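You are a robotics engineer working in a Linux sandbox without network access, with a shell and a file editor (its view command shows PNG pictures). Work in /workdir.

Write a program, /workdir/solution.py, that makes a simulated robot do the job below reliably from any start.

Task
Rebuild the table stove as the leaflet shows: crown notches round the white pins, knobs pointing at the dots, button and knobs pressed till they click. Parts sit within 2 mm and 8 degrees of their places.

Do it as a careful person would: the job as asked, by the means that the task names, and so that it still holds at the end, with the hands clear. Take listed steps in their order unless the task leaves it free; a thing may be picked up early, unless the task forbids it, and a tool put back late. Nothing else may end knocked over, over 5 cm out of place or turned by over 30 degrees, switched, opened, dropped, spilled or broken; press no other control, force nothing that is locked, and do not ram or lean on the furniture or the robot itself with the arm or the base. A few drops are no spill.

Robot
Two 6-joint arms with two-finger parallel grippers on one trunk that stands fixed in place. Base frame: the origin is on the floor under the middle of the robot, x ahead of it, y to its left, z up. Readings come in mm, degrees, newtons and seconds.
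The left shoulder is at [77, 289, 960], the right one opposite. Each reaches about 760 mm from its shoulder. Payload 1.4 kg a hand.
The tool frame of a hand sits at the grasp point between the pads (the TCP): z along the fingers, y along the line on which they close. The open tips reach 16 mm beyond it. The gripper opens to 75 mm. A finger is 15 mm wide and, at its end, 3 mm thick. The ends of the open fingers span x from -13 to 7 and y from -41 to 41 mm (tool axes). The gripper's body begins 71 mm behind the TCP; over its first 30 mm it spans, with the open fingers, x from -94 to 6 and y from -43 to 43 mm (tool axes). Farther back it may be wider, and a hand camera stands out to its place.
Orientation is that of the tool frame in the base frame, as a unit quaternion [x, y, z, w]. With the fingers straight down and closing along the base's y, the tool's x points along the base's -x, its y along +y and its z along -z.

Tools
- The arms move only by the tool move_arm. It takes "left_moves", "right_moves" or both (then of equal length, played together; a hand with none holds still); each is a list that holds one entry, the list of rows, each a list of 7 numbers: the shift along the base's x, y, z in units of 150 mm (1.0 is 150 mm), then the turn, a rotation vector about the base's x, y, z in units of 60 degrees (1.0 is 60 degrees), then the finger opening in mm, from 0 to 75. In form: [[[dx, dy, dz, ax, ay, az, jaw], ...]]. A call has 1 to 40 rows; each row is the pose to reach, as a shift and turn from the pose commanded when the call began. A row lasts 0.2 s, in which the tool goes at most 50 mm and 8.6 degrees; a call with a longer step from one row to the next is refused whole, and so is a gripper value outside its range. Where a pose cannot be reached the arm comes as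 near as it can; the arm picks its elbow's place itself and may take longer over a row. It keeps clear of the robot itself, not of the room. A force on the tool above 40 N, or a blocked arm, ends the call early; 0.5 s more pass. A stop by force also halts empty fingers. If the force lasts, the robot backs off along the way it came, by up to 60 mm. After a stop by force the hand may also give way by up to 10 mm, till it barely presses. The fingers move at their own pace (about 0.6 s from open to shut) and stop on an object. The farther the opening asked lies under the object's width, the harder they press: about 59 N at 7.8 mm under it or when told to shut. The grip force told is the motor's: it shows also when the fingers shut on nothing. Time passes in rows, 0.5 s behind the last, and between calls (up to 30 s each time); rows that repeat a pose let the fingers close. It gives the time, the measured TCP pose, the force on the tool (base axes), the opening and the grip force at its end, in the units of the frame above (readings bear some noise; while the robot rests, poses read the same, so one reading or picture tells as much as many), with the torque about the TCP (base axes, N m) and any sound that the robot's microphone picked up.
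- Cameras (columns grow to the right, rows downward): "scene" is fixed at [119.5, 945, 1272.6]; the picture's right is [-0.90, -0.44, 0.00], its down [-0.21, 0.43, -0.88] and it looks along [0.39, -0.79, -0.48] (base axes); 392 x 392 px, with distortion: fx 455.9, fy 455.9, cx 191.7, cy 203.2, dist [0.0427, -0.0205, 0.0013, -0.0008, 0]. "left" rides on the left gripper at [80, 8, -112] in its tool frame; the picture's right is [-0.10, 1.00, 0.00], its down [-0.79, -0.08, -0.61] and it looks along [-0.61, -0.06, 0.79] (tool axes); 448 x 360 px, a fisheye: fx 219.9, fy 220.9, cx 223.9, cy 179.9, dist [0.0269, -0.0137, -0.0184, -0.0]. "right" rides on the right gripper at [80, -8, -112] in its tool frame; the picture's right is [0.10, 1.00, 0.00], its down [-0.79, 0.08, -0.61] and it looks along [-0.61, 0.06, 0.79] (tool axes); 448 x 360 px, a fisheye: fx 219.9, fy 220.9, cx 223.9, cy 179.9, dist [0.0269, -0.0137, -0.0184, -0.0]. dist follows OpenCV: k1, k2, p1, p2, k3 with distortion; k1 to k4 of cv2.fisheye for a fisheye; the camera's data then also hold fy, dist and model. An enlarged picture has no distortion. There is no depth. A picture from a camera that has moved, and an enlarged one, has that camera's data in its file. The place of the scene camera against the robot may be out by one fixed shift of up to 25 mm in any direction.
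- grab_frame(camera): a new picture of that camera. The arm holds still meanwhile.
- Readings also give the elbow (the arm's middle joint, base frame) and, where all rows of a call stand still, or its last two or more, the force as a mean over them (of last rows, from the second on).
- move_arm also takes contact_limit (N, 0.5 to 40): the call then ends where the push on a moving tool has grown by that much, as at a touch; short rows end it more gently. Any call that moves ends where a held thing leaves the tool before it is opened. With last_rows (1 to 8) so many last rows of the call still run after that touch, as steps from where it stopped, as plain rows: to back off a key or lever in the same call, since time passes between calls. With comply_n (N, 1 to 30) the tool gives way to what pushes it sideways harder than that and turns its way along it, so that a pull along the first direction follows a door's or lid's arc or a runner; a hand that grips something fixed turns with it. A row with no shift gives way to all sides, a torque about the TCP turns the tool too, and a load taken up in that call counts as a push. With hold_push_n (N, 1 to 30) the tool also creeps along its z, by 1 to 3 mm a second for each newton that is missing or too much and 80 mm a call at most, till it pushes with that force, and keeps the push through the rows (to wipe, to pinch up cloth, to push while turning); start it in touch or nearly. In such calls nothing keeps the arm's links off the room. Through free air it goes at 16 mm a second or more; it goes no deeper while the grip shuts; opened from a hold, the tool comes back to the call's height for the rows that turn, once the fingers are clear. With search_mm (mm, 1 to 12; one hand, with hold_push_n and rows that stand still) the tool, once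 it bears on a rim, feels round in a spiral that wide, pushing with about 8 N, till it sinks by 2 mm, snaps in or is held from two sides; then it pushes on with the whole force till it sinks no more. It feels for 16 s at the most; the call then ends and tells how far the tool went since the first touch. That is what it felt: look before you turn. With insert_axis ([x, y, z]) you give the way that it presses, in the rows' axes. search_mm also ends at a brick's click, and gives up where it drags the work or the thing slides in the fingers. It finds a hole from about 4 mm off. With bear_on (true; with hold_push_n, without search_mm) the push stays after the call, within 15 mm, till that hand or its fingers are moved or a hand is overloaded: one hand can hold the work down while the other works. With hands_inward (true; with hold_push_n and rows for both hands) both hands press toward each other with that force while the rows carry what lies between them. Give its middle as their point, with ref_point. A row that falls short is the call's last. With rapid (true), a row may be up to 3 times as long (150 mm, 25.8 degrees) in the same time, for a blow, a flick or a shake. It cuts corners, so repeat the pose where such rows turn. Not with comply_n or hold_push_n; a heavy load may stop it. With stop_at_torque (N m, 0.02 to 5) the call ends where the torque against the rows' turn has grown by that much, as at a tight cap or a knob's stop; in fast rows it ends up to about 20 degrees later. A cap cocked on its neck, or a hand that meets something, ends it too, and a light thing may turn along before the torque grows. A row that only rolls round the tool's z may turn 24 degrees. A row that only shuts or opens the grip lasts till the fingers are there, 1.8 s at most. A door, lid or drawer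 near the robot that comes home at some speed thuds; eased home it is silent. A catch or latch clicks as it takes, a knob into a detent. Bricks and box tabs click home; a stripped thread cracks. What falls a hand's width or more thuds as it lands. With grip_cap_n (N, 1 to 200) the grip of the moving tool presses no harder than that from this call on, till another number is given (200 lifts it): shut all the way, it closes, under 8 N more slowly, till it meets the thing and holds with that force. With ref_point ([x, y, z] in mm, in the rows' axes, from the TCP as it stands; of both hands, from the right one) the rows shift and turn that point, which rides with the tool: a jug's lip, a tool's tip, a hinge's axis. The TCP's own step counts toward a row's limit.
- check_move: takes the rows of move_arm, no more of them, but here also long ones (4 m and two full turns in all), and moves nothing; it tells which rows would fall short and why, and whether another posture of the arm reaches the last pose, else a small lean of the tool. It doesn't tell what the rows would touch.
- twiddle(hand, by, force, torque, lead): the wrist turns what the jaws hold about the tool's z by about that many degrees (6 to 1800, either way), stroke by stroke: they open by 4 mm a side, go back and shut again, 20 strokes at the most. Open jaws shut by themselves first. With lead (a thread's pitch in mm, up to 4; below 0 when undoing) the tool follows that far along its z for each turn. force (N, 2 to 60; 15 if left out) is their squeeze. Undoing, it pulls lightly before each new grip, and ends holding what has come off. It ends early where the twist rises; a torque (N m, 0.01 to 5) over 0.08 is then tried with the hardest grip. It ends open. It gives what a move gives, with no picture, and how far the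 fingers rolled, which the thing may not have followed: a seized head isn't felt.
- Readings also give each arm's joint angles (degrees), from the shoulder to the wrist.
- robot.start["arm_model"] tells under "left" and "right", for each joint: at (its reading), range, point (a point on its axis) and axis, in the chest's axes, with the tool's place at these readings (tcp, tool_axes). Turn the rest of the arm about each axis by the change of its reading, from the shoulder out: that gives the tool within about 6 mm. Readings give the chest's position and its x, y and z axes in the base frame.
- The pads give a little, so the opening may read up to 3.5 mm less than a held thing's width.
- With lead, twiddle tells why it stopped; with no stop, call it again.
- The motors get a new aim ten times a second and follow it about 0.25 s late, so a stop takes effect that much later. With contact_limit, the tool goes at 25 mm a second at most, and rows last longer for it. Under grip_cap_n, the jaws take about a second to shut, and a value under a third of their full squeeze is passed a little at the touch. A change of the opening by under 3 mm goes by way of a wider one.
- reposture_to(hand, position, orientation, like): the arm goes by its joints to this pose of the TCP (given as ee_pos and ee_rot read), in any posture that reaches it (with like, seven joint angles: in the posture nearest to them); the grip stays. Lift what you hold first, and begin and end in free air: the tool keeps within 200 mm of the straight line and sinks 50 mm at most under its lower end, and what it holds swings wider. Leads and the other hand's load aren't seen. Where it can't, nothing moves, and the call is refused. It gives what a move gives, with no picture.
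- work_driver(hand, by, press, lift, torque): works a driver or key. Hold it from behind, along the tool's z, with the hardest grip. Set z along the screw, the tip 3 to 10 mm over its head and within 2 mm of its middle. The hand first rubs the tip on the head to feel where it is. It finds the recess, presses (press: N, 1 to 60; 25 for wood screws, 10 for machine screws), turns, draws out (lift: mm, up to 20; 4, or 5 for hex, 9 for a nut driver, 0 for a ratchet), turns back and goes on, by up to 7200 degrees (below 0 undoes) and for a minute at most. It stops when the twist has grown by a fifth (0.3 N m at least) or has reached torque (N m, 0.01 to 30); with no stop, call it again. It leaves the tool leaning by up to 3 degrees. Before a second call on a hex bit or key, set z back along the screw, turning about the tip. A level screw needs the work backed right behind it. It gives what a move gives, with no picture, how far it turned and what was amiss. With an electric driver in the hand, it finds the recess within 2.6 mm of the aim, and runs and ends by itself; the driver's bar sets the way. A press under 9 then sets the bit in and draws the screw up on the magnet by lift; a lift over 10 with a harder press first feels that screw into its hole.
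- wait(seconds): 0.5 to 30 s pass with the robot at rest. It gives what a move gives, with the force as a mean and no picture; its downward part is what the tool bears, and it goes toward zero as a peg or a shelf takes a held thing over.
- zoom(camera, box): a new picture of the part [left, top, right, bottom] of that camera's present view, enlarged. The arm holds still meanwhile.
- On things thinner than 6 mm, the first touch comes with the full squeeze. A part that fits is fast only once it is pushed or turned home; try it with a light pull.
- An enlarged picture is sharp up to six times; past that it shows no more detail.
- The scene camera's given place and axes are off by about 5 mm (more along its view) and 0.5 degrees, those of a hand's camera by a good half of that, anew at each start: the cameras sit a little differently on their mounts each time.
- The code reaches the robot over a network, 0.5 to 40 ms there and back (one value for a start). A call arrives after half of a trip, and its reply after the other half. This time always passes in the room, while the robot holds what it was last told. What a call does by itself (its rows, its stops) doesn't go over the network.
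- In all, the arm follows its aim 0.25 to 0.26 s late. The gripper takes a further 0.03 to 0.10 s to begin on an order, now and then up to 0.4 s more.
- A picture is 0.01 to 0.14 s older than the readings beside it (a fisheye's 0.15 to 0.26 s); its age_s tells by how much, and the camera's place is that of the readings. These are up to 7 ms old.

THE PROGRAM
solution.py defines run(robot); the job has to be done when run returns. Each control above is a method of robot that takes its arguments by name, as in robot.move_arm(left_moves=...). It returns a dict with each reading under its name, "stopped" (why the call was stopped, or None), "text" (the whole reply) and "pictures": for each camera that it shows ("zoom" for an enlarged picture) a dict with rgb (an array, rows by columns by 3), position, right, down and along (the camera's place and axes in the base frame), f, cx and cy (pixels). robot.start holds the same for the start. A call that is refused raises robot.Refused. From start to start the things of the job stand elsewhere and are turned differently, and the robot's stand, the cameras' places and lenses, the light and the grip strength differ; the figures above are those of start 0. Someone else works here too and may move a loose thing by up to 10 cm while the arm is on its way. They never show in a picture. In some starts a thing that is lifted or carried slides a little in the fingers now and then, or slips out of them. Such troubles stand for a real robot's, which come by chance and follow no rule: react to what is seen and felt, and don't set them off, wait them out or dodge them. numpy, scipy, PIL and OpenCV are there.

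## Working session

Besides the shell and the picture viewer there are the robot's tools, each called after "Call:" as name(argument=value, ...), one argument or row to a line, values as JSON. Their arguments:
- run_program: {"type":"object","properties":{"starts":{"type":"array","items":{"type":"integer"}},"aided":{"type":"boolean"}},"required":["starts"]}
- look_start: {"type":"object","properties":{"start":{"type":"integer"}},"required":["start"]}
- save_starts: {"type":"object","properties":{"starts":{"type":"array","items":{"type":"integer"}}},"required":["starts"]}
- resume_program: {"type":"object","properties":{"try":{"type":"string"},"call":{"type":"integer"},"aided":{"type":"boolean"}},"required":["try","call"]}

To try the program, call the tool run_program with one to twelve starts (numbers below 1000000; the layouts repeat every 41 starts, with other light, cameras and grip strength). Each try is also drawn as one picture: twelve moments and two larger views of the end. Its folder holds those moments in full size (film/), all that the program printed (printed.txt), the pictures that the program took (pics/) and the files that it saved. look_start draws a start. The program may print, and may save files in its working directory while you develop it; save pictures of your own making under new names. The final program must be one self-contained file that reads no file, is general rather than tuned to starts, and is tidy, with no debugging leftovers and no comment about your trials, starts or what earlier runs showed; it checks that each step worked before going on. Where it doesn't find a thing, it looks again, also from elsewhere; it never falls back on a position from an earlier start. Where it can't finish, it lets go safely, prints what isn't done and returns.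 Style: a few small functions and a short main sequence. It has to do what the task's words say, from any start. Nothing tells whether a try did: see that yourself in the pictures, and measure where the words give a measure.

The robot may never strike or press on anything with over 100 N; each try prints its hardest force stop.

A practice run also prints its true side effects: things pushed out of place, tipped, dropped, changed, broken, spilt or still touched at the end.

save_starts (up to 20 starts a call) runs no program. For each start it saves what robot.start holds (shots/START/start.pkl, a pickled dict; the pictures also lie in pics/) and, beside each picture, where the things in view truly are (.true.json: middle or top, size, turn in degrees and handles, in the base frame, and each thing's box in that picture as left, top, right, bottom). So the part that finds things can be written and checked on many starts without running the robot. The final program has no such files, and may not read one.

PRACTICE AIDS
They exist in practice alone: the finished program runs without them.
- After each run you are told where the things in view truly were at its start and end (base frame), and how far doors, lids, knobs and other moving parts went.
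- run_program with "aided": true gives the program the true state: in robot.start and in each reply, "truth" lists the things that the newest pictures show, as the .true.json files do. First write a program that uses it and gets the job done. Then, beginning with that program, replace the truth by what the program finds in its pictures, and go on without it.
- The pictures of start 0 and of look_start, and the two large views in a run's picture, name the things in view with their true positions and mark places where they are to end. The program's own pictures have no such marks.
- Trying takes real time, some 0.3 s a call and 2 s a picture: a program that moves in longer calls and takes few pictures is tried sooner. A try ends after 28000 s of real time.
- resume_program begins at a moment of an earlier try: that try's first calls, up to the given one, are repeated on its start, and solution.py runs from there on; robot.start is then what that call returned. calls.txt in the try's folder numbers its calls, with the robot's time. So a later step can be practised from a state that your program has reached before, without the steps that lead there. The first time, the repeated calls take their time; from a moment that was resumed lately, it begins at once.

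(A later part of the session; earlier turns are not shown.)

```bash
cd /workdir; cat src/s1_geo.py src/s2_kin.py src/s3_shape.py src/s4_things.py
```

```text
"""Rebuilds the table stove in the leaflet's order: crowns, flame rings, caps, pan supports, button and knobs.

Each arm is first calibrated on pictures of the stove. Every part is then found by fitting its shape to the hand
camera's pictures, measured again in the fingers, set on its seat and checked there. Units: mm, degrees, newtons.
Poses are 4 x 4 matrices; most functions also take arrays of them.
"""
from contextlib import suppress
from dataclasses import dataclass, replace
from functools import cached_property
from itertools import product

import cv2
import numpy as np
from numpy.linalg import inv, norm
from scipy.optimize import least_squares
from scipy.spatial.transform import Rotation


# ---------------------------------------------------------------- geometry

def sin(degrees):
    return np.sin(np.radians(degrees))


def cos(degrees):
    return np.cos(np.radians(degrees))


def angle(y, x):
    return np.degrees(np.arctan2(y, x))


def unit(v):
    return v / (norm(v, axis=-1, keepdims=True) + 1e-12)


def shift(x, y, z):
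    pose = np.zeros(np.broadcast(x, y, z).shape + (4, 4)) + np.eye(4)
    pose[..., 0, 3], pose[..., 1, 3], pose[..., 2, 3] = x, y, z
    return pose


def turn(axis, degrees):
    i, j = {"x": (1, 2), "y": (2, 0), "z": (0, 1)}[axis]
    pose = np.zeros(np.shape(degrees) + (4, 4)) + np.eye(4)
    pose[..., i, i] = pose[..., j, j] = cos(degrees)
    pose[..., j, i], pose[..., i, j] = sin(degrees), -sin(degrees)
    return pose


def pose_of(rotation, position):
    pose = shift(*np.moveaxis(np.asarray(position, float), -1, 0))
    pose[..., :3, :3] = rotation.as_matrix()
    return pose


def from_twist(twist):
    """The pose for six numbers: a rotation vector, then a shift."""
    return pose_of(Rotation.from_rotvec(twist[..., :3], degrees=True), twist[..., 3:])


def to_twist(pose):
    return np.concatenate([Rotation.from_matrix(pose[..., :3, :3]).as_rotvec(degrees=True), pose[..., :3, 3]], -1)


def apply(pose, points):
    points = np.asarray(points, float)
    origin = pose[..., :3, 3] if points.ndim == 1 else pose[..., None, :3, 3]
    return points @ np.swapaxes(pose[..., :3, :3], -1, -2) + origin


def apart(a, b):
    """Distance and angle between two poses."""
    twist = to_twist(inv(a) @ b)
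    return norm(twist[3:]), norm(twist[:3])


def lean(pose):
    """Angle between a pose's z axis and the vertical."""
    return np.degrees(np.arccos(np.clip(pose[..., 2, 2], -1, 1)))


def heading(pose):
    return angle(pose[..., 1, 0] - pose[..., 0, 1], pose[..., 0, 0] + pose[..., 1, 1])


def level(pose):
    """The lean, of 0, 90 or 180 degrees, that is nearest to a pose's, and by how much it differs."""
    rest = 90 * round(float(lean(pose)) / 90)
    return rest, lean(pose) - rest


def raised(pose, height):
    return shift(0, 0, height) @ pose


# ---------------------------------------------------------------- the arm's kinematics

UPPER_ARM, FOREARM, ELBOW_OFFSET = 264.0, np.hypot(245, 60), angle(60, 245)
JOINT_LOW = np.array([-140, -80, 29, -85, -84, -115])
JOINT_HIGH = np.array([140, 112, 168, 85, 84, 115])
FINGERS_DOWN = turn("y", 180)


def forward(foot, joints):
    """Tool pose for the six joint angles of the arm that stands at foot."""
    swing, shoulder, elbow, wrist, yaw, roll = np.moveaxis(joints, -1, 0)
    forearm, pitch = shoulder + elbow - ELBOW_OFFSET, shoulder + elbow + wrist - 90
    out = 20 + UPPER_ARM * sin(shoulder) + FOREARM * sin(forearm) + 74.2 * cos(pitch)
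    up = UPPER_ARM * cos(shoulder) + FOREARM * cos(forearm) - 74.2 * sin(pitch)
    hand = turn("y", pitch) @ turn("z", yaw) @ turn("x", roll) @ turn("y", 90) @ shift(44, 0, 166.2)
    return shift(*foot) @ turn("z", swing) @ shift(out, 0, up) @ hand


def inverse(foot, tool):
    """Joint angles for a tool pose. Beyond its reach the elbow comes out straight, which is outside its limits."""
    x, y, z = np.moveaxis(apply(tool, [-44, 0, -166.2]) - foot, -1, 0)
    swing = angle(y, x)
    hand = turn("z", -swing) @ tool
    pitch, yaw = angle(-hand[..., 2, 2], hand[..., 0, 2]), np.degrees(np.arcsin(np.clip(hand[..., 1, 2], -1, 1)))
    rest = turn("z", -yaw) @ turn("y", -pitch) @ hand
    out, up = np.hypot(x, y) - 20 - 74.2 * cos(pitch), z + 74.2 * sin(pitch)
    cosine = (out ** 2 + up ** 2 - UPPER_ARM ** 2 - FOREARM ** 2) / (2 * UPPER_ARM * FOREARM)
    bend = np.degrees(np.arccos(np.clip(cosine, -1, 1)))
    shoulder = angle(out, up) - angle(FOREARM * sin(bend), UPPER_ARM + FOREARM * cos(bend))
    elbow = bend + ELBOW_OFFSET
    roll = angle(rest[..., 2, 1], rest[..., 1, 1])
    return np.stack([swing, shoulder, elbow, pitch + 90 - shoulder - elbow, yaw, roll], -1)


def nudge(joints, way):
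    """The change of the joints that shifts the tool by a short way, to first order."""
    return (inverse(-0.001 * way, forward(np.zeros(3), joints)) - joints) / 0.001


def sag(flaws, joints):
    """Errors of the joint readings: six offsets, and a give under the arm's weight."""
    _, shoulder, elbow, wrist, yaw, _ = np.moveaxis(joints, -1, 0)
    pitch = shoulder + elbow + wrist - 90
    at_wrist = cos(pitch) * (0.9 + 0.45 * cos(yaw))
    at_elbow = at_wrist + 4.7 * sin(shoulder + elbow - ELBOW_OFFSET)
    at_shoulder = at_elbow + 7.7 * sin(shoulder)
    torques = np.stack([0 * yaw, at_shoulder, at_elbow, at_wrist, -0.45 * sin(pitch) * sin(yaw), 0 * yaw], -1)
    return flaws[:6] + torques * np.r_[0, flaws[6:10], 0]


# ---------------------------------------------------------------- shapes

def circle(x, y, z, radius):
    around = np.arange(0, 360, 22.5)
    return np.c_[x + radius * cos(around), y + radius * sin(around), z + 0 * around]


class Shape:
    """The edges that a camera sees of a thing.

    bodies: (x, y, profile) of turned solids. A profile is a loop of corners (radius, height), from the bottom outward;
    a corner with a third entry is too soft or dark to show unless it forms the outline.
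    marks: lines of points drawn on the thing.  wires: (radius, line of points) of round rods.
    notch: half the width of a cut in the rim on the x axis.
    plate: (points, outward headings, profile) of a straight-sided plate.
    """

    def __init__(self, bodies=(), marks=(), wires=(), notch=0.0, plate=((), (), ())):
        rims, walls, slabs = [np.empty((0, 13))] + [self.rim(*plate, k) for k in range(1, len(plate[2]) - 1)], [], []
        self.hulls = [np.array(line) + [0, 0, r] for r, line in wires]
        for x, y, corners in bodies:
            profile = np.array([corner[:2] for corner in corners], float)
            for k, ((r, z), (dr, dz)) in enumerate(zip(profile, np.roll(profile, -1, 0) - profile)):
                if r > 0:
                    rim = self.rim((x, y), np.linspace(0, 360, int(np.clip(4 * r, 12, 72)), endpoint=False), corners, k)
                    rims.append(rim[(abs(rim[:, 1]) >= notch) | (rim[:, 0] < 0.8 * profile[:, 0].max())])
                self.hulls.append(np.vstack([circle(x, y, z, r), circle(x, y, z + dz, r + dr)]))
                if r > 0 and dz > 3:
                    walls += [(x, y, r + t * dr, z + t * dz, dr / dz, side)
                              for t in np.linspace(0.2, 0.8, int(dz / 2)) for side in (1, -1)]
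            slabs += [(x, y, *slab) for slab in self.slices(profile)]
        self.marks = np.vstack([np.empty((0, 6))] + [self.sample(line, 1.0) for line in marks])
        self.wires = np.vstack([np.empty((0, 7))] + [np.insert(self.sample(line, 3.0), 6, r, 1) for r, line in wires])
        self.rims = np.vstack(rims)
        self.walls, self.slabs = np.reshape(walls, (-1, 6)).T, np.reshape(slabs, (-1, 6)).T
        self.points = np.vstack([self.rims[:, :3], self.wires[:, :3]])
        self.radius, self.height = norm(self.points[:, :2], axis=1).max(), self.points[:, 2].max()
        self.middle = np.array([0, 0, self.height / 2])

    @staticmethod
    def rim(origins, outward, corners, k):
        """A profile's corner along a rim: rows of point, direction, the normals of its two faces, and whether it shows."""
        before, (r, z), after = (np.array(corners[n % len(corners)][:2]) for n in (k - 1, k, k + 1))
        x, y, ones = cos(outward), sin(outward), np.ones(len(outward))
        faces = [np.c_[up * x, up * y, -out * ones] for out, up in ((r, z) - before, after - (r, z))]
        return np.c_[origins + r * np.c_[x, y], z * ones, -y, x, 0 * ones, faces[0], faces[1], ones * (len(corners[k]) == 2)]

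    @staticmethod
    def sample(line, gap):
        """Points along a line, each with the line's direction."""
        line = np.array(line, float)
        return np.array([np.r_[a + (b - a) * (k + 0.5) / n, unit(b - a)] for a, b in zip(line, line[1:])
                         for n in [max(1, round(norm(b - a) / gap))] for k in range(n)])

    @staticmethod
    def slices(profile):
        """Flat rings (inner and outer radius, bottom, top) that fill a turned solid."""
        (r0, z0), (r1, z1) = profile.T, np.roll(profile, -1, 0).T
        levels = np.unique(z0)
        for low, high in zip(levels, levels[1:]):
            k = (z0 < (low + high) / 2) != (z1 < (low + high) / 2)
            radii = np.array([np.sort(r0[k] + (z - z0[k]) / (z1[k] - z0[k]) * (r1[k] - r0[k])) for z in (low, high)])
            yield radii[:, 0].max() + 0.05 if radii[:, 0].any() else -1, radii[:, -1].min() - 0.05, low + 0.02, high - 0.02

    def hidden(self, points, eye):
        x, y, inner, outer, low, high = self.slabs
        ray = eye - points + 1e-6
        x, y, dx, dy = points[:, :1] - x, points[:, 1:2] - y, ray[:, :1], ray[:, 1:2]
        a, b = (low - points[:, 2:]) / ray[:, 2:], (high - points[:, 2:]) / ray[:, 2:]
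        enter, leave = np.maximum(np.minimum(a, b), 0), np.minimum(np.maximum(a, b), 1)
        nearest = np.clip(-(x * dx + y * dy) / (dx * dx + dy * dy), enter, leave)
        r0, r1, r = ((x + t * dx) ** 2 + (y + t * dy) ** 2 for t in (enter, leave, nearest))
        return ((leave > enter) & (r < outer * abs(outer)) & (np.maximum(r0, r1) > inner * abs(inner))).any(1)

    def edges(self, eye):
        """Rows of point and direction for the edges and outlines seen from eye."""
        x, y, r, z, slope, side = self.walls
        grazing = (r + slope * (eye[2] - z)) / np.hypot(eye[0] - x, eye[1] - y)
        a = angle(eye[1] - y, eye[0] - x) + side * np.degrees(np.arccos(np.clip(grazing, -1, 1)))
        walls = np.c_[x + r * cos(a), y + r * sin(a), z, slope * cos(a), slope * sin(a), 1 + 0 * a][abs(grazing) < 0.95]
        across = unit(np.cross(self.wires[:, 3:6], eye - self.wires[:, :3])) * self.wires[:, 6:]
        wires = [self.wires[:, :6] + sign * np.c_[across, 0 * across] for sign in (1, -1)]
        before, after = (((eye - self.rims[:, :3]) * self.rims[:, k:k + 3]).sum(1) > 0 for k in (6, 9))
        rims = self.rims[np.where(self.rims[:, 12], before | after, before != after), :6]
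        edges = np.vstack([rims, walls, self.marks, *wires])
        return edges[~self.hidden(edges[:, :3], eye)]


class Assembly:
    """The edges of several things, each a shape and a pose, as far as they lie within span of a middle."""
    radius = 25.0

    def __init__(self, members, middle, span):
        self.members, self.middle, self.span = members, middle, span

    def edges(self, eye):
        edges = [shape.edges(apply(inv(pose), eye)) for shape, pose in self.members]
        edges = np.vstack([np.c_[apply(pose, own[:, :3]), own[:, 3:] @ pose[:3, :3].T] for own, (_, pose) in zip(edges, self.members)])
        edges = edges[norm(edges[:, :2] - self.middle[:2], axis=1) < self.span]
        for shape, pose in self.members:
            edges = edges[~shape.hidden(apply(inv(pose), edges[:, :3]), apply(inv(pose), eye))]
        return edges


# ---------------------------------------------------------------- the things of the job

TABLE, BOARD, STOVE_TOP = 740.0, 748.0, 802.0
BURNER_Y, SOCKET, STEM_X = 88.0, 45.0, -115.0
SOCKETS = np.array([(x * SOCKET, side * BURNER_Y + y * SOCKET, 3.5) for side in (1, -1) for x in (1, -1) for y in (1, -1)])
SOFT = None


def peg(radius, height, chamfer):
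    return [(0, 0), (radius, 0), (radius, height - chamfer, SOFT), (radius - chamfer, height, SOFT), (0, height)]


def stove_shape(large_side):
    """The bare stove. Its frame lies on the top between the burners, with x toward the white pins."""
    bodies = [(x, y, [(0, 0), (7.3, 0), (7.3, 5.1, SOFT), (0, 5.1)]) for x, y, _ in SOCKETS]
    for side, radius, bore, pin in ((large_side, 21, 11.25, 25.1), (-large_side, 15.95, 8.3, 20.1)):
        y = side * BURNER_Y
        base = [(0, 0), (radius, 0), (radius, 13.1), (radius - 0.5, 13.6), (bore + 1.2, 13.6), (bore, 12.4),
                (bore, 1, SOFT), (0, 1)]
        bodies += [(0, y, [(0, -1), (46.95, 0), (0, 0)]), (0, y, base), (pin, y, peg(1.8, 25, 1)),
                   (STEM_X, y, peg(2.9, 10.6, 1.2)), (-90.45, y, [(0, -1), (2.8, 0.1), (0, 0.1)])]
    border = np.array([(x, y, way) for x, way in ((-147.95, 180), (92.25, 0)) for y in range(-168, 169, 4)]
                      + [(x, y, way) for y, way in ((-180, -90), (180, 90)) for x in range(-136, 82, 4)])
    edge = [(-9, -8.2), (-0.8, -8.2, SOFT), (0, -7.4, SOFT), (0, -4, SOFT), (-1.2, -1.2, SOFT), (-4, 0, SOFT), (-9, 0)]
    return Shape(bodies + [(STEM_X, 0, peg(2.9, 10.6, 1.2))], plate=(border[:, :2], border[:, 2], edge))


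def crown_shape(rim, spigot, hub, hole):
    profile = [(hole, 0), (spigot - 1.2, 0), (spigot, 1.2, SOFT), (spigot, 12, SOFT), (rim - 1, 12), (rim, 13), (rim, 20),
               (rim - 1, 21), (hub, 21, SOFT), (hub, 24.5), (hub - 1, 25.5), (hole, 25.5)]
    notch = [(rim - 1.2, 3, 21.05), (rim - 8, 3, 21.05), (rim - 8, -3, 21.05), (rim - 1.2, -3, 21.05)]
    return Shape([(0, 0, profile)], [notch], notch=3.3)


def ring_shape(rim, hole):
    return Shape([(0, 0, [(hole + 0.8, 0, SOFT), (rim - 0.5, 0, SOFT), (rim, 0.45), (rim, 10.55), (rim - 0.5, 11.05), (hole + 0.8, 11.05),
                          (hole, 10.25), (hole, 0.8)])])


def cap_shape(rim, spigot):
    dome = [(0.7 * rim, 11, SOFT), (0.35 * rim, 11.8, SOFT), (0, 12)]
    return Shape([(0, 0, [(0, 0), (spigot - 1, 0), (spigot, 1), (spigot, 5.5, SOFT), (rim, 5.5), (rim, 10)] + dome)])


def support_shape():
    legs = [(2.75, [(x, y, 0), (x, y, 49.2), (0.47 * x, 0.47 * y, 50)]) for x in (SOCKET, -SOCKET) for y in (SOCKET, -SOCKET)]
    return Shape(wires=legs + [(2.8, [(63.65 * cos(a), 63.65 * sin(a), 19.9) for a in range(0, 361, 15)])])


def knob_shape():
    pointer = [(1, 1.2, 21.5), (13, 1.2, 21.5), (13, -1.2, 21.5), (1, -1.2, 21.5), (1, 1.2, 21.5)]
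    profile = [(0, 0), (16.95, 0), (16.95, 4), (14.95, 6.1), (14, 18, SOFT), (12.45, 21), (0, 21)]
    return Shape([(0, 0, profile)], [pointer])


def button_shape():
    groove = [(9.02 * cos(a), 9.02 * sin(a), 12.2) for a in range(0, 361, 15)]
    profile = [(0, 10), (3.3, 10, SOFT), (3.3, 0), (8.57, 0, SOFT), (8.97, 0.4, SOFT), (8.97, 14.9, SOFT), (7, 17.05), (0, 17.05)]
    return Shape([(0, 0, profile)], [groove])


@dataclass(eq=False)
class Kind:
    name: str
    shape: Shape
    colour: str
    width: float    # between the fingers
    waist: float    # height at which it is gripped
    turns: int      # in how many headings it fits its seat; 0 for any
    rests: tuple    # the leans at which it can lie
    count: int = 1

    @property
    def spin_leeway(self):
        """How far a fit may turn the part about its axis. A notch or pointer is too small to be found that way."""
        return 6 if self.turns > 1 else 0.03


CROWNS = [Kind("large crown", crown_shape(28.95, 11, 14.95, 7.95), "grey", 58, 15, 1, (0, 180)),
          Kind("small crown", crown_shape(23.95, 8, 9.95, 4.95), "grey", 48, 15, 1, (0, 180))]
RINGS = [Kind("large flame ring", ring_shape(21.45, 15.45), "brass", 42, 7.2, 0, (0, 90)),
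         Kind("small flame ring", ring_shape(16.47, 10.46), "brass", 32, 7.2, 0, (0, 90))]
CAPS = [Kind("large cap", cap_shape(26.05, 14.9), "black", 52, 7.2, 0, (0, 180)),
        Kind("small cap", cap_shape(21, 9.9), "black", 42, 7.2, 0, (0, 180))]
SUPPORT = Kind("pan support", support_shape(), "black", 5.6, 46, 4, (0,), 2)
KNOB = Kind("knob", knob_shape(), "black", 28, 12, 1, (0, 90, 180), 2)
BUTTON = Kind("button", button_shape(), "red", 18, 10, 0, (0, 90, 180))
KINDS = CROWNS + RINGS + CAPS + [SUPPORT, KNOB, BUTTON]


def finger_hulls(gap):
    """Corner points, in the tool frame, of convex pieces that enclose the fingers and the gripper's body."""
    levels = [(16.5, -1.5, 3.2), (-14, -16, 9), (-45, -42, 22), (-66, -75, 28)]
    rings = {side: [[(x, side * (gap / 2 + y), z) for x in (7.5, back) for y in (0, thick)] for z, back, thick in levels]
             for side in (1, -1)}
    body = [(x, y, z) for x in (8, -94) for y in (-65, 65) for z in (-64, -110)]
    return [np.array(a + b) for ring in rings.values() for a, b in zip(ring, ring[1:])] + [np.array(body)]


def hand_points(gap):
    """Points on the hand's outside, in the tool frame. The first fourteen lie on the fingertips."""
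    finger = [(7, 1.5, 16), (3, 1.5, 16), (-1, 1.5, 16), (-4, 2, 9), (7, 2, 9), (7, 3, 2), (-7, 3, 2), (7, 7, -15), (-16, 7, -15), (7, 14, -35), (-31, 14, -35),
              (7, 26, -60), (-35, 26, -60), (-72, 26, -60)]
    fingers = [(x, side * (gap / 2 + y), z) for x, y, z in finger for side in (1, -1)]
    body = [(x, y, -71) for x in (6, -44, -94) for y in (-50, 0, 50)]
    wrist = [(-44 + x, y, z) for z in (-120, -180, -240) for x, y in ((40, 0), (0, 42), (0, -42), (-60, 0))]
    camera = [(x, y, z) for x, z in ((89, -104), (70, -119), (104, -124)) for y in (-20, 20)] + [(35, 0, -122)]
    return np.array(fingers + body + wrist + camera, float)


def block(x0, x1, y0, y1, top):
    return np.array([(x0, y0, top), (x1, y0, top), (x1, y1, top), (x0, y1, top)], float)


ROBOT_BASE = [block(0, 150, -420, 420, 900), block(0, 120, 245, 355, 1020), block(0, 120, -355, -245, 1020)]


def surroundings(x, y, doubt=0, parts=()):
    """What stands round a stove whose box is at x, y: the robot's base, the leaflet that leans back, and the walls.

    parts: (x, y, radius) of loose things. The leaflet's place is known only roughly, but it ends short of them.
    """
    beside = [(at - y, radius + 18) for ahead, at, radius in parts if ahead + radius + 18 > x + 145]
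    right = max([-258 - doubt] + [at + room for at, room in beside if at < -200])
    left = min([198 + doubt] + [at - room for at, room in beside if at > 150])
    leaflet = [block(x + 145 + 0.55 * z, x + 420, y + right, y + left, TABLE + z + 14) for z in range(0, 266, 14)]
    return ROBOT_BASE + leaflet + [block(0, 960, -800, y - 730 + doubt / 2, 2000), block(x + 420, 960, -800, 800, 2000)]


class Terrain:
    """A height map, in cells of 2 mm, of all that the hand has to keep off.

    Each obstacle is a set of points, whose hull and top count. They stand on the ground, a height or a map of heights.
    """
    SIZE = (480, 800)

    def __init__(self, obstacles, ground=TABLE):
        heights = np.zeros(self.SIZE, np.float32)
        for points in sorted(obstacles, key=lambda points: points[:, 2].max()):
            cv2.fillConvexPoly(heights, cv2.convexHull(self.cells(points)[:, ::-1].copy()), float(points[:, 2].max()))
        self.heights = np.maximum(heights, ground).astype(np.float32)
        self.widened = {margin: cv2.dilate(self.heights, disc(margin + 1)) for margin in (2, 6, 16)}

    @classmethod
    def cells(cls, points):
        return np.clip(np.round((points[..., :2] + [0, 800]) / 2), 0, np.array(cls.SIZE) - 1).astype(np.int32)

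    @classmethod
    def places(cls, height):
        return np.stack(np.broadcast_arrays(*(2.0 * np.indices(cls.SIZE) - [[[0]], [[800]]]), height), -1)

    def depth(self, points, margin):
        """How deep points lie in the obstacles, these being widened by a margin of 2, 6 or 16 mm."""
        i, j = np.moveaxis(self.cells(points), -1, 0)
        return self.widened[margin][i, j] - points[..., 2]


def disc(diameter):
    return cv2.getStructuringElement(cv2.MORPH_ELLIPSE, (int(diameter) | 1,) * 2)
```

```bash
cd /workdir; cat src/s5_view.py src/s6_arm.py
```

```text
# ---------------------------------------------------------------- fitting shapes to pictures


class View:
    """An enlarged picture, the place of the camera that took it, and the colour in which that camera shows white."""

    def __init__(self, picture, pose, white):
        self.rgb, self.pose, self.eye = np.asarray(picture["rgb"]), pose, pose[:3, 3]
        self.focal, self.centre = picture["f"], np.array([picture["cx"], picture["cy"]])
        self.tones = cv2.GaussianBlur(self.rgb.astype(np.float32), (0, 0), 0.7)
        self.colours = self.tones / np.float32(white)
        self.clear = np.pad(np.ones(np.array(self.rgb.shape[:2]) - 6, np.uint8), 3)

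    def project(self, points):
        local = apply(inv(self.pose), points)
        return self.centre + self.focal * local[..., :2] / np.maximum(local[..., 2:], 1.0)

    def onto(self, pixels, height):
        """Where the rays through these pixels meet a level plane."""
        flat = (np.asarray(pixels, float) - self.centre) / self.focal
        rays = np.concatenate([flat, np.ones_like(flat[..., :1])], -1) @ self.pose[:3, :3].T
        return self.eye + rays * (height - self.eye[2]) / np.minimum(rays[..., 2:], -1e-3)

    def scale(self, point):
        """Pixels per mm at a point."""
        return self.focal / max(apply(inv(self.pose), point)[2], 1.0)

    def silhouette(self, hulls):
        """The pixels in which these convex pieces appear."""
        mask = np.zeros_like(self.clear)
        for hull in hulls:
            cv2.fillConvexPoly(mask, cv2.convexHull(np.clip(self.project(hull), -9000, 9000).astype(np.int32)), 1)
        return mask

    def cover(self, hulls):
        """Leaves what lies behind these convex pieces out of later fits."""
        self.clear &= 1 - cv2.dilate(self.silhouette(hulls), disc(5))

    def shows(self, pixels):
        u, v = np.clip(np.round(pixels), 0, np.array(self.clear.shape[::-1]) - 1).astype(int).T
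        return self.clear[v, u].T > 0

    @cached_property
    def ridges(self):
        """For eight directions, how much each pixel looks like a sharp edge across that direction."""
        sharp = self.tones - cv2.GaussianBlur(self.tones, (0, 0), 3)
        dx, dy = (cv2.Sobel(sharp, -1, *order) / (8 * np.sqrt(self.tones + 8)) for order in ((1, 0), (0, 1)))
        xx, xy, yy = (cv2.GaussianBlur((a * b).sum(2), (0, 0), 1) for a, b in ((dx, dx), (dx, dy), (dy, dy)))
        strength, way = np.hypot(xx - yy, 2 * xy) ** 0.5, np.arctan2(2 * xy, xx - yy)
        layers = [np.minimum(strength / 0.1, 1) * np.exp(2.5 * (np.cos(way - k * np.pi / 4) - 1)) for k in range(8)]
        return [np.where(self.clear, layer, 0.1).astype(np.float32) for layer in layers]

    def trace(self, pose, edges):
        """Pixels of a thing's edge points, and the unit normals of the edges there."""
        pixels = self.project(apply(pose, edges[:, :3]))
        along = unit(self.project(apply(pose, edges[:, :3] + 0.1 * edges[:, 3:])) - pixels)
        return pixels, along[:, ::-1] * [1, -1]

    def steps(self, pixels, normals, offsets):
        """How sharply the colour changes across each edge, at these offsets from it."""
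        pitch = offsets[1] - offsets[0]
        across = pixels[:, None] + np.r_[offsets[0] - pitch, offsets, offsets[-1] + pitch][:, None] * normals[:, None]
        along = (normals[:, ::-1] * [1, -1])[:, None]
        tones = sum(cv2.remap(self.tones, (across + k * along).astype(np.float32), None, cv2.INTER_LINEAR,
                              borderMode=cv2.BORDER_REPLICATE) for k in (-1.5, 0, 1.5)) / 3
        return norm((tones[:, 2:] - tones[:, :-2]) / np.sqrt(tones.mean(1, keepdims=True) + 8), axis=2) / (4 * pitch)

    def nearest_edges(self, pixels, normals, reach):
        """Offset to the likeliest edge within reach pixels of each point, and how much that edge counts."""
        pitch = max(0.5, reach / 10)
        offsets = np.arange(-np.ceil(reach / pitch) - 1, np.ceil(reach / pitch) + 2) * pitch
        steps = self.steps(pixels, normals, offsets)
        before, peak, after = steps[:, :-2], steps[:, 1:-1], steps[:, 2:]
        merit = ((peak >= before) & (peak > after)) * np.minimum(peak, 0.6) * np.exp(-1.4 * (offsets[1:-1] / reach) ** 2)
        best = np.arange(len(pixels)), merit.argmax(1)
        fine = 0.5 * (before - after)[best] / np.minimum((before - 2 * peak + after)[best], -1e-6)
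        weight = np.clip((peak[best] - 0.07) / 0.3, 0, 1) * (merit[best] > 0) * self.shows(pixels)
        return offsets[1:-1][best[1]] + pitch * np.clip(fine, -0.5, 0.5), weight


def tint(colours, name):
    """How well each pixel has the named colour, from 0 to 1."""
    r, g, b = np.moveaxis(colours + 4, -1, 0)
    margins = {"red": [r / g / 2.2], "brass": [0.36 * g / b, r / g / 0.9, 2 * g / r],
               "black": [62 / np.maximum(r, g), (r + 5) / g / 0.85, (b + 7) / r / 0.72],
               "grey": [g / 36, r / g / 0.86, b / r / 0.68]}[name]
    return np.clip(4 * np.min(margins, 0) - 3.5, 0, 1)


@dataclass
class Fit:
    pose: np.ndarray
    score: float            # share of the visible edges that the picture bears out
    seen: float             # share of the edges that is in view
    count: int              # number of edge points in view
    certainty: np.ndarray   # inverse covariance of a twist in the thing's own frame


def refine(view, shape, pose, reaches, leeway, expected=None):
    """Draws a shape's edges onto the picture's, in rounds of shrinking reach (pixels).

    leeway: how far (six numbers, as a twist) the pose may well lie from the expected one.
    """
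    expected = pose if expected is None else expected
    prior = np.diag(1 / np.square(leeway, dtype=float))
    for k, reach in enumerate(reaches):
        if k % 3 == 0:
            edges = shape.edges(apply(inv(pose), view.eye))
            points = edges[:, :3]
        pixels, normals = view.trace(pose, edges)
        offsets, weights = view.nearest_edges(pixels, normals, reach)
        slopes = np.stack([((view.project(apply(pose, points + 0.01 * axis)) - pixels) * normals).sum(1) / 0.01
                           for axis in np.eye(3)], 1)
        slopes = np.c_[np.radians(np.cross(points, slopes)), slopes]
        pull, twist, spread = prior @ to_twist(inv(expected) @ pose), np.zeros(6), 0.3 * reach
        for _ in range(5):
            trust = weights / (spread ** 2 + (offsets - slopes @ twist) ** 2) / 4
            certainty = slopes.T @ (trust[:, None] * slopes) + prior
            twist = np.linalg.solve(certainty, slopes.T @ (trust * offsets) - pull)
        pose = pose @ from_twist(twist)
    shown = view.shows(pixels)
    score = (weights * np.exp(-0.5 * ((offsets - slopes @ twist) / 0.6) ** 2)).sum() / max(shown.sum(), 30)
    return Fit(pose, score, shown.mean(), shown.sum(), certainty)


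def search(view, shape, poses, play):
    """Slides each pose level, by up to play mm, to where its edges meet the picture's best. Best pose first."""
    middles = apply(poses, shape.middle)
    grain = max(1.0, view.scale(middles[0]) * shape.radius / 13)
    steps = [cv2.resize(cv2.dilate(layer, np.ones((int(grain) | 1,) * 2)), None, fx=1 / grain, fy=1 / grain,
                        interpolation=cv2.INTER_AREA) for layer in view.ridges]
    reach = int(play * view.scale(middles[0]) / grain) + 1
    steps = np.pad([cv2.GaussianBlur(layer, (0, 0), 0.6) for layer in steps], [(0, 0)] + [(2 * reach + 1,) * 2] * 2,
                   constant_values=0.1)
    windows = np.lib.stride_tricks.sliding_window_view(steps, (2 * reach + 1,) * 2, (1, 2))
    found = []
    for pose, middle in zip(poses, middles):
        edges = shape.edges(apply(inv(pose), view.eye))
        pixels, normals = view.trace(pose, edges[::len(edges) // 120 + 1])
        u, v = np.clip(np.round((pixels + 0.5) / grain + 0.5) + reach, 0, np.array(windows.shape[2:0:-1]) - 1).astype(int).T
        merits = windows[np.round(angle(*normals.T[::-1]) / 22.5).astype(int) % 8, v, u].mean(0)
        pixel = view.project(middle) + grain * (np.array(np.unravel_index(merits.argmax(), merits.shape))[::-1] - reach)
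        found.append((merits.max(), shift(*view.onto(pixel, middle[2]) - middle) @ pose))
    return [pose for _, pose in sorted(found, key=lambda entry: -entry[0])]


def close_in(view, shape, pose, leeway, expected=None):
    """Refines a pose that is right to within about a tenth of the thing's radius."""
    first = max(3.0, view.scale(pose[:3, 3]) * shape.radius / 9)
    return refine(view, shape, pose, np.r_[np.geomspace(first, 2, 7), 2, 2], leeway, expected)


def spun(view, shape, pose):
    """The pose, turned about its axis to where the picture shows the shape's marks; and how clearly it does."""
    poses = pose @ turn("z", np.arange(0, 360, 2.0))
    marks = np.concatenate([apply(poses, shape.marks[:, :3]), shape.marks[:, 3:] @ np.swapaxes(poses[:, :3, :3], 1, 2)], 2)
    pixels, normals = view.trace(np.eye(4), marks.reshape(-1, 6))
    grain = max(0.5, 0.25 * view.scale(pose[:3, 3]))
    shown = view.shows(pixels) & ~shape.hidden(apply(inv(pose), marks[..., :3].reshape(-1, 3)), apply(inv(pose), view.eye))
    steps = np.minimum(view.steps(pixels, normals, grain * np.arange(-2, 3)).max(1), 0.9) * shown
    merits = steps.reshape(len(poses), -1).mean(1)
    return poses[merits.argmax()], merits.max() - np.roll(merits, -merits.argmax())[12:-12].max()


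# ---------------------------------------------------------------- an arm with its camera

class Mishap(Exception):
    """A step went wrong in a way that a new look and a new plan may mend."""


class Dropped(Mishap):
    def __str__(self):
        return "the part slipped out of the fingers"


class Arm:
    """Moves by true poses: what the motors read is corrected by the flaws that calibration has found.

    flaws: ten numbers for the joints' sag, a twist of the camera on its mount, and a shift of the tool.
    """

    def __init__(self, robot, side):
        self.robot, self.side = robot, side
        self.foot = np.array([60.0, 300.0 if side == "left" else -300.0, 960.0])
        self.flaws, self.jaw, self.sounds, self.white = np.zeros(19), 75.0, "", np.ones(3)
        self.note(robot.start)
        self.aim = self.reading
        self.fisheye = robot.start["pictures"][side]
        self.mount = inv(self.reading) @ self.camera_reading(self.fisheye)

    @staticmethod
    def camera_reading(picture):
        axes = np.transpose([picture["right"], picture["down"], picture["along"]])
        return pose_of(Rotation.from_matrix(axes), picture["position"])

    def note(self, reply):
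        self.reading = pose_of(Rotation.from_quat(reply[self.side + "_ee_rot"]), reply[self.side + "_ee_pos"])
        self.gap, self.force = reply[self.side + "_finger_gap"], np.array(reply[self.side + "_contact_force"])

    @property
    def joints(self):
        return inverse(self.foot, self.reading)

    @property
    def tool(self):
        return self.tool_at(self.joints)

    @property
    def lens(self):
        """The camera's pose in the tool frame."""
        return self.mount @ from_twist(self.flaws[10:16])

    def tool_at(self, joints):
        return forward(self.foot, joints + sag(self.flaws, joints) + nudge(joints, self.flaws[16:]))

    def joints_near(self, tool):
        joints = inverse(self.foot + self.flaws[16:], tool)
        return joints - sag(self.flaws, joints - sag(self.flaws, joints))

    def joints_for(self, tool):
        """The joint readings at which the tool truly has this pose."""
        joints = wanted = self.joints_near(tool)
        for _ in range(5):
            joints = joints + wanted - self.joints_near(self.tool_at(np.maximum(joints, JOINT_LOW - 4)))
        return joints

    def leeway(self, tool):
        """Degrees that are left to the nearest limit of a joint, as it reads or as it truly stands."""
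        read, true = self.joints_near(tool), inverse(self.foot, tool)
        steady = 0.33 * (read[..., 2] - ELBOW_OFFSET) - abs(true - read - sag(self.flaws, read))[..., 2]
        both = np.array([read, true])
        return np.minimum(np.minimum(both - JOINT_LOW, JOINT_HIGH - both).min((0, -1)), 2 * steady)

    def rows(self, readings):
        turns = Rotation.from_matrix(readings[:, :3, :3] @ self.aim[:3, :3].T).as_rotvec(degrees=True)
        rows = np.c_[(readings[:, :3, 3] - self.aim[:3, 3]) / 150, turns / 60, np.full(len(turns), self.jaw)]
        return {self.side + "_moves": [rows.tolist()]}

    def play(self, readings, **options):
        """Commands these poses, one a row."""
        try:
            reply = self.robot.move_arm(**self.rows(readings), **options)
        except self.robot.Refused as refusal:
            raise Mishap(f"a move was refused: {refusal}") from None
        self.note(reply)
        self.sounds += reply["text"].partition("heard:")[2].partition("\n")[0]
        self.aim = self.reading if reply["stopped"] or "out of reach" in reply["text"] else readings[-1]
        if "left the tool" in reply["text"]:
            raise Dropped
        return reply

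    def slide(self, target, step=12.0, **options):
        """Moves on a straight line by as much as the tool is off the target, and comes to rest."""
        end = forward(self.foot, self.joints_for(target))
        way = end[:3, 3] - self.reading[:3, 3]
        spin = Rotation.from_matrix(end[:3, :3] @ self.reading[:3, :3].T).as_rotvec(degrees=True)
        count = int(max(norm(way) / step, norm(spin) / 5)) + 1
        parts = np.minimum(np.arange(1, count + 3)[:, None] / count, 1)
        turned = Rotation.from_rotvec(parts * spin, degrees=True) * Rotation.from_matrix(self.aim[:3, :3])
        return self.play(pose_of(turned, self.aim[:3, 3] + parts * way), **options)

    def settle(self, target, step=12.0, within=0.8):
        """Slides to the target and takes out what friction leaves. False if something stopped the hand."""
        for _ in range(3):
            if self.slide(target, step)["stopped"]:
                return False
            if apart(self.tool, target)[0] < within:
                break
        return True

    def route(self, target, terrain, points):
        """Poses to command, by the joints, on a way that the shoulder lifts just enough to clear the terrain."""
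        start, end = inverse(self.foot, self.aim), self.joints_for(target)
        options = []
        for lift in range(0, 33, 4):
            corners = np.array([start, start, end, end]) - np.outer([0, lift, lift, 0], np.eye(6)[1])
            way = np.vstack([np.linspace(a, b, 30) for a, b in zip(corners, corners[1:])])
            depth = terrain.depth(apply(self.tool_at(way[30:60]), points), 16).max()
            options.append((max(depth + 15, 0) + lift / 100, way))
        way = min(options, key=lambda option: option[0])[1]
        poses = forward(self.foot, way)
        steps = to_twist(inv(poses[:-1]) @ poses[1:])
        rows = np.cumsum(np.r_[0, np.maximum(norm(steps[:, 3:], axis=1) / 40, norm(steps[:, :3], axis=1) / 7) + 1e-9])
        count = int(rows[-1]) + 1
        times = np.r_[np.arange(1, count), count - 0.3, count, count, count] * rows[-1] / count
        return forward(self.foot, np.stack([np.interp(times, rows, joint) for joint in way.T], 1))

    def travel(self, target, terrain, load=()):
        """Goes to a pose in free air; load: points, in the tool frame, of what the hand holds."""
        points = np.vstack([hand_points(self.gap), np.reshape(load, (-1, 3))])
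        for _ in range(3):
            poses = self.route(target, terrain, points)
            for chunk in np.array_split(poses, len(poses) // 24 + 1):
                if self.play(chunk)["stopped"]:
                    break
            distance, turned = apart(self.tool, target)
            if distance < 7 and turned < 2.5:
                return True
            self.aim = self.reading
        return False

    def set_jaw(self, opening, rows=1, **options):
        self.jaw = float(np.clip(opening, 0, 75))
        return self.play(np.array([self.aim] * rows), **options)

    def look(self, points):
        """An enlarged picture that takes in these points."""
        x, y, z = apply(inv(self.tool @ self.lens), points).T
        spread = self.fisheye["f"] * np.arctan2(np.hypot(x, y), z) / np.hypot(x, y)
        pixels = np.c_[self.fisheye["cx"] + x * spread, self.fisheye["cy"] + y * spread]
        size = np.array(np.shape(self.fisheye["rgb"])[1::-1])
        low, high = np.clip(pixels.min(0), 0, size), np.clip(pixels.max(0), 0, size)
        half = np.clip((high - low).max() / 2, 38, 160)
        middle = np.clip((low + high) / 2, half, size - half)
        picture = self.robot.zoom(camera=self.side, box=np.r_[middle - half, middle + half].tolist())["pictures"]["zoom"]
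        self.reading = self.camera_reading(picture) @ inv(self.mount)
        view = View(picture, self.tool @ self.lens, self.white)
        view.cover([apply(self.tool, hull) for hull in finger_hulls(self.gap)])
        return view
```

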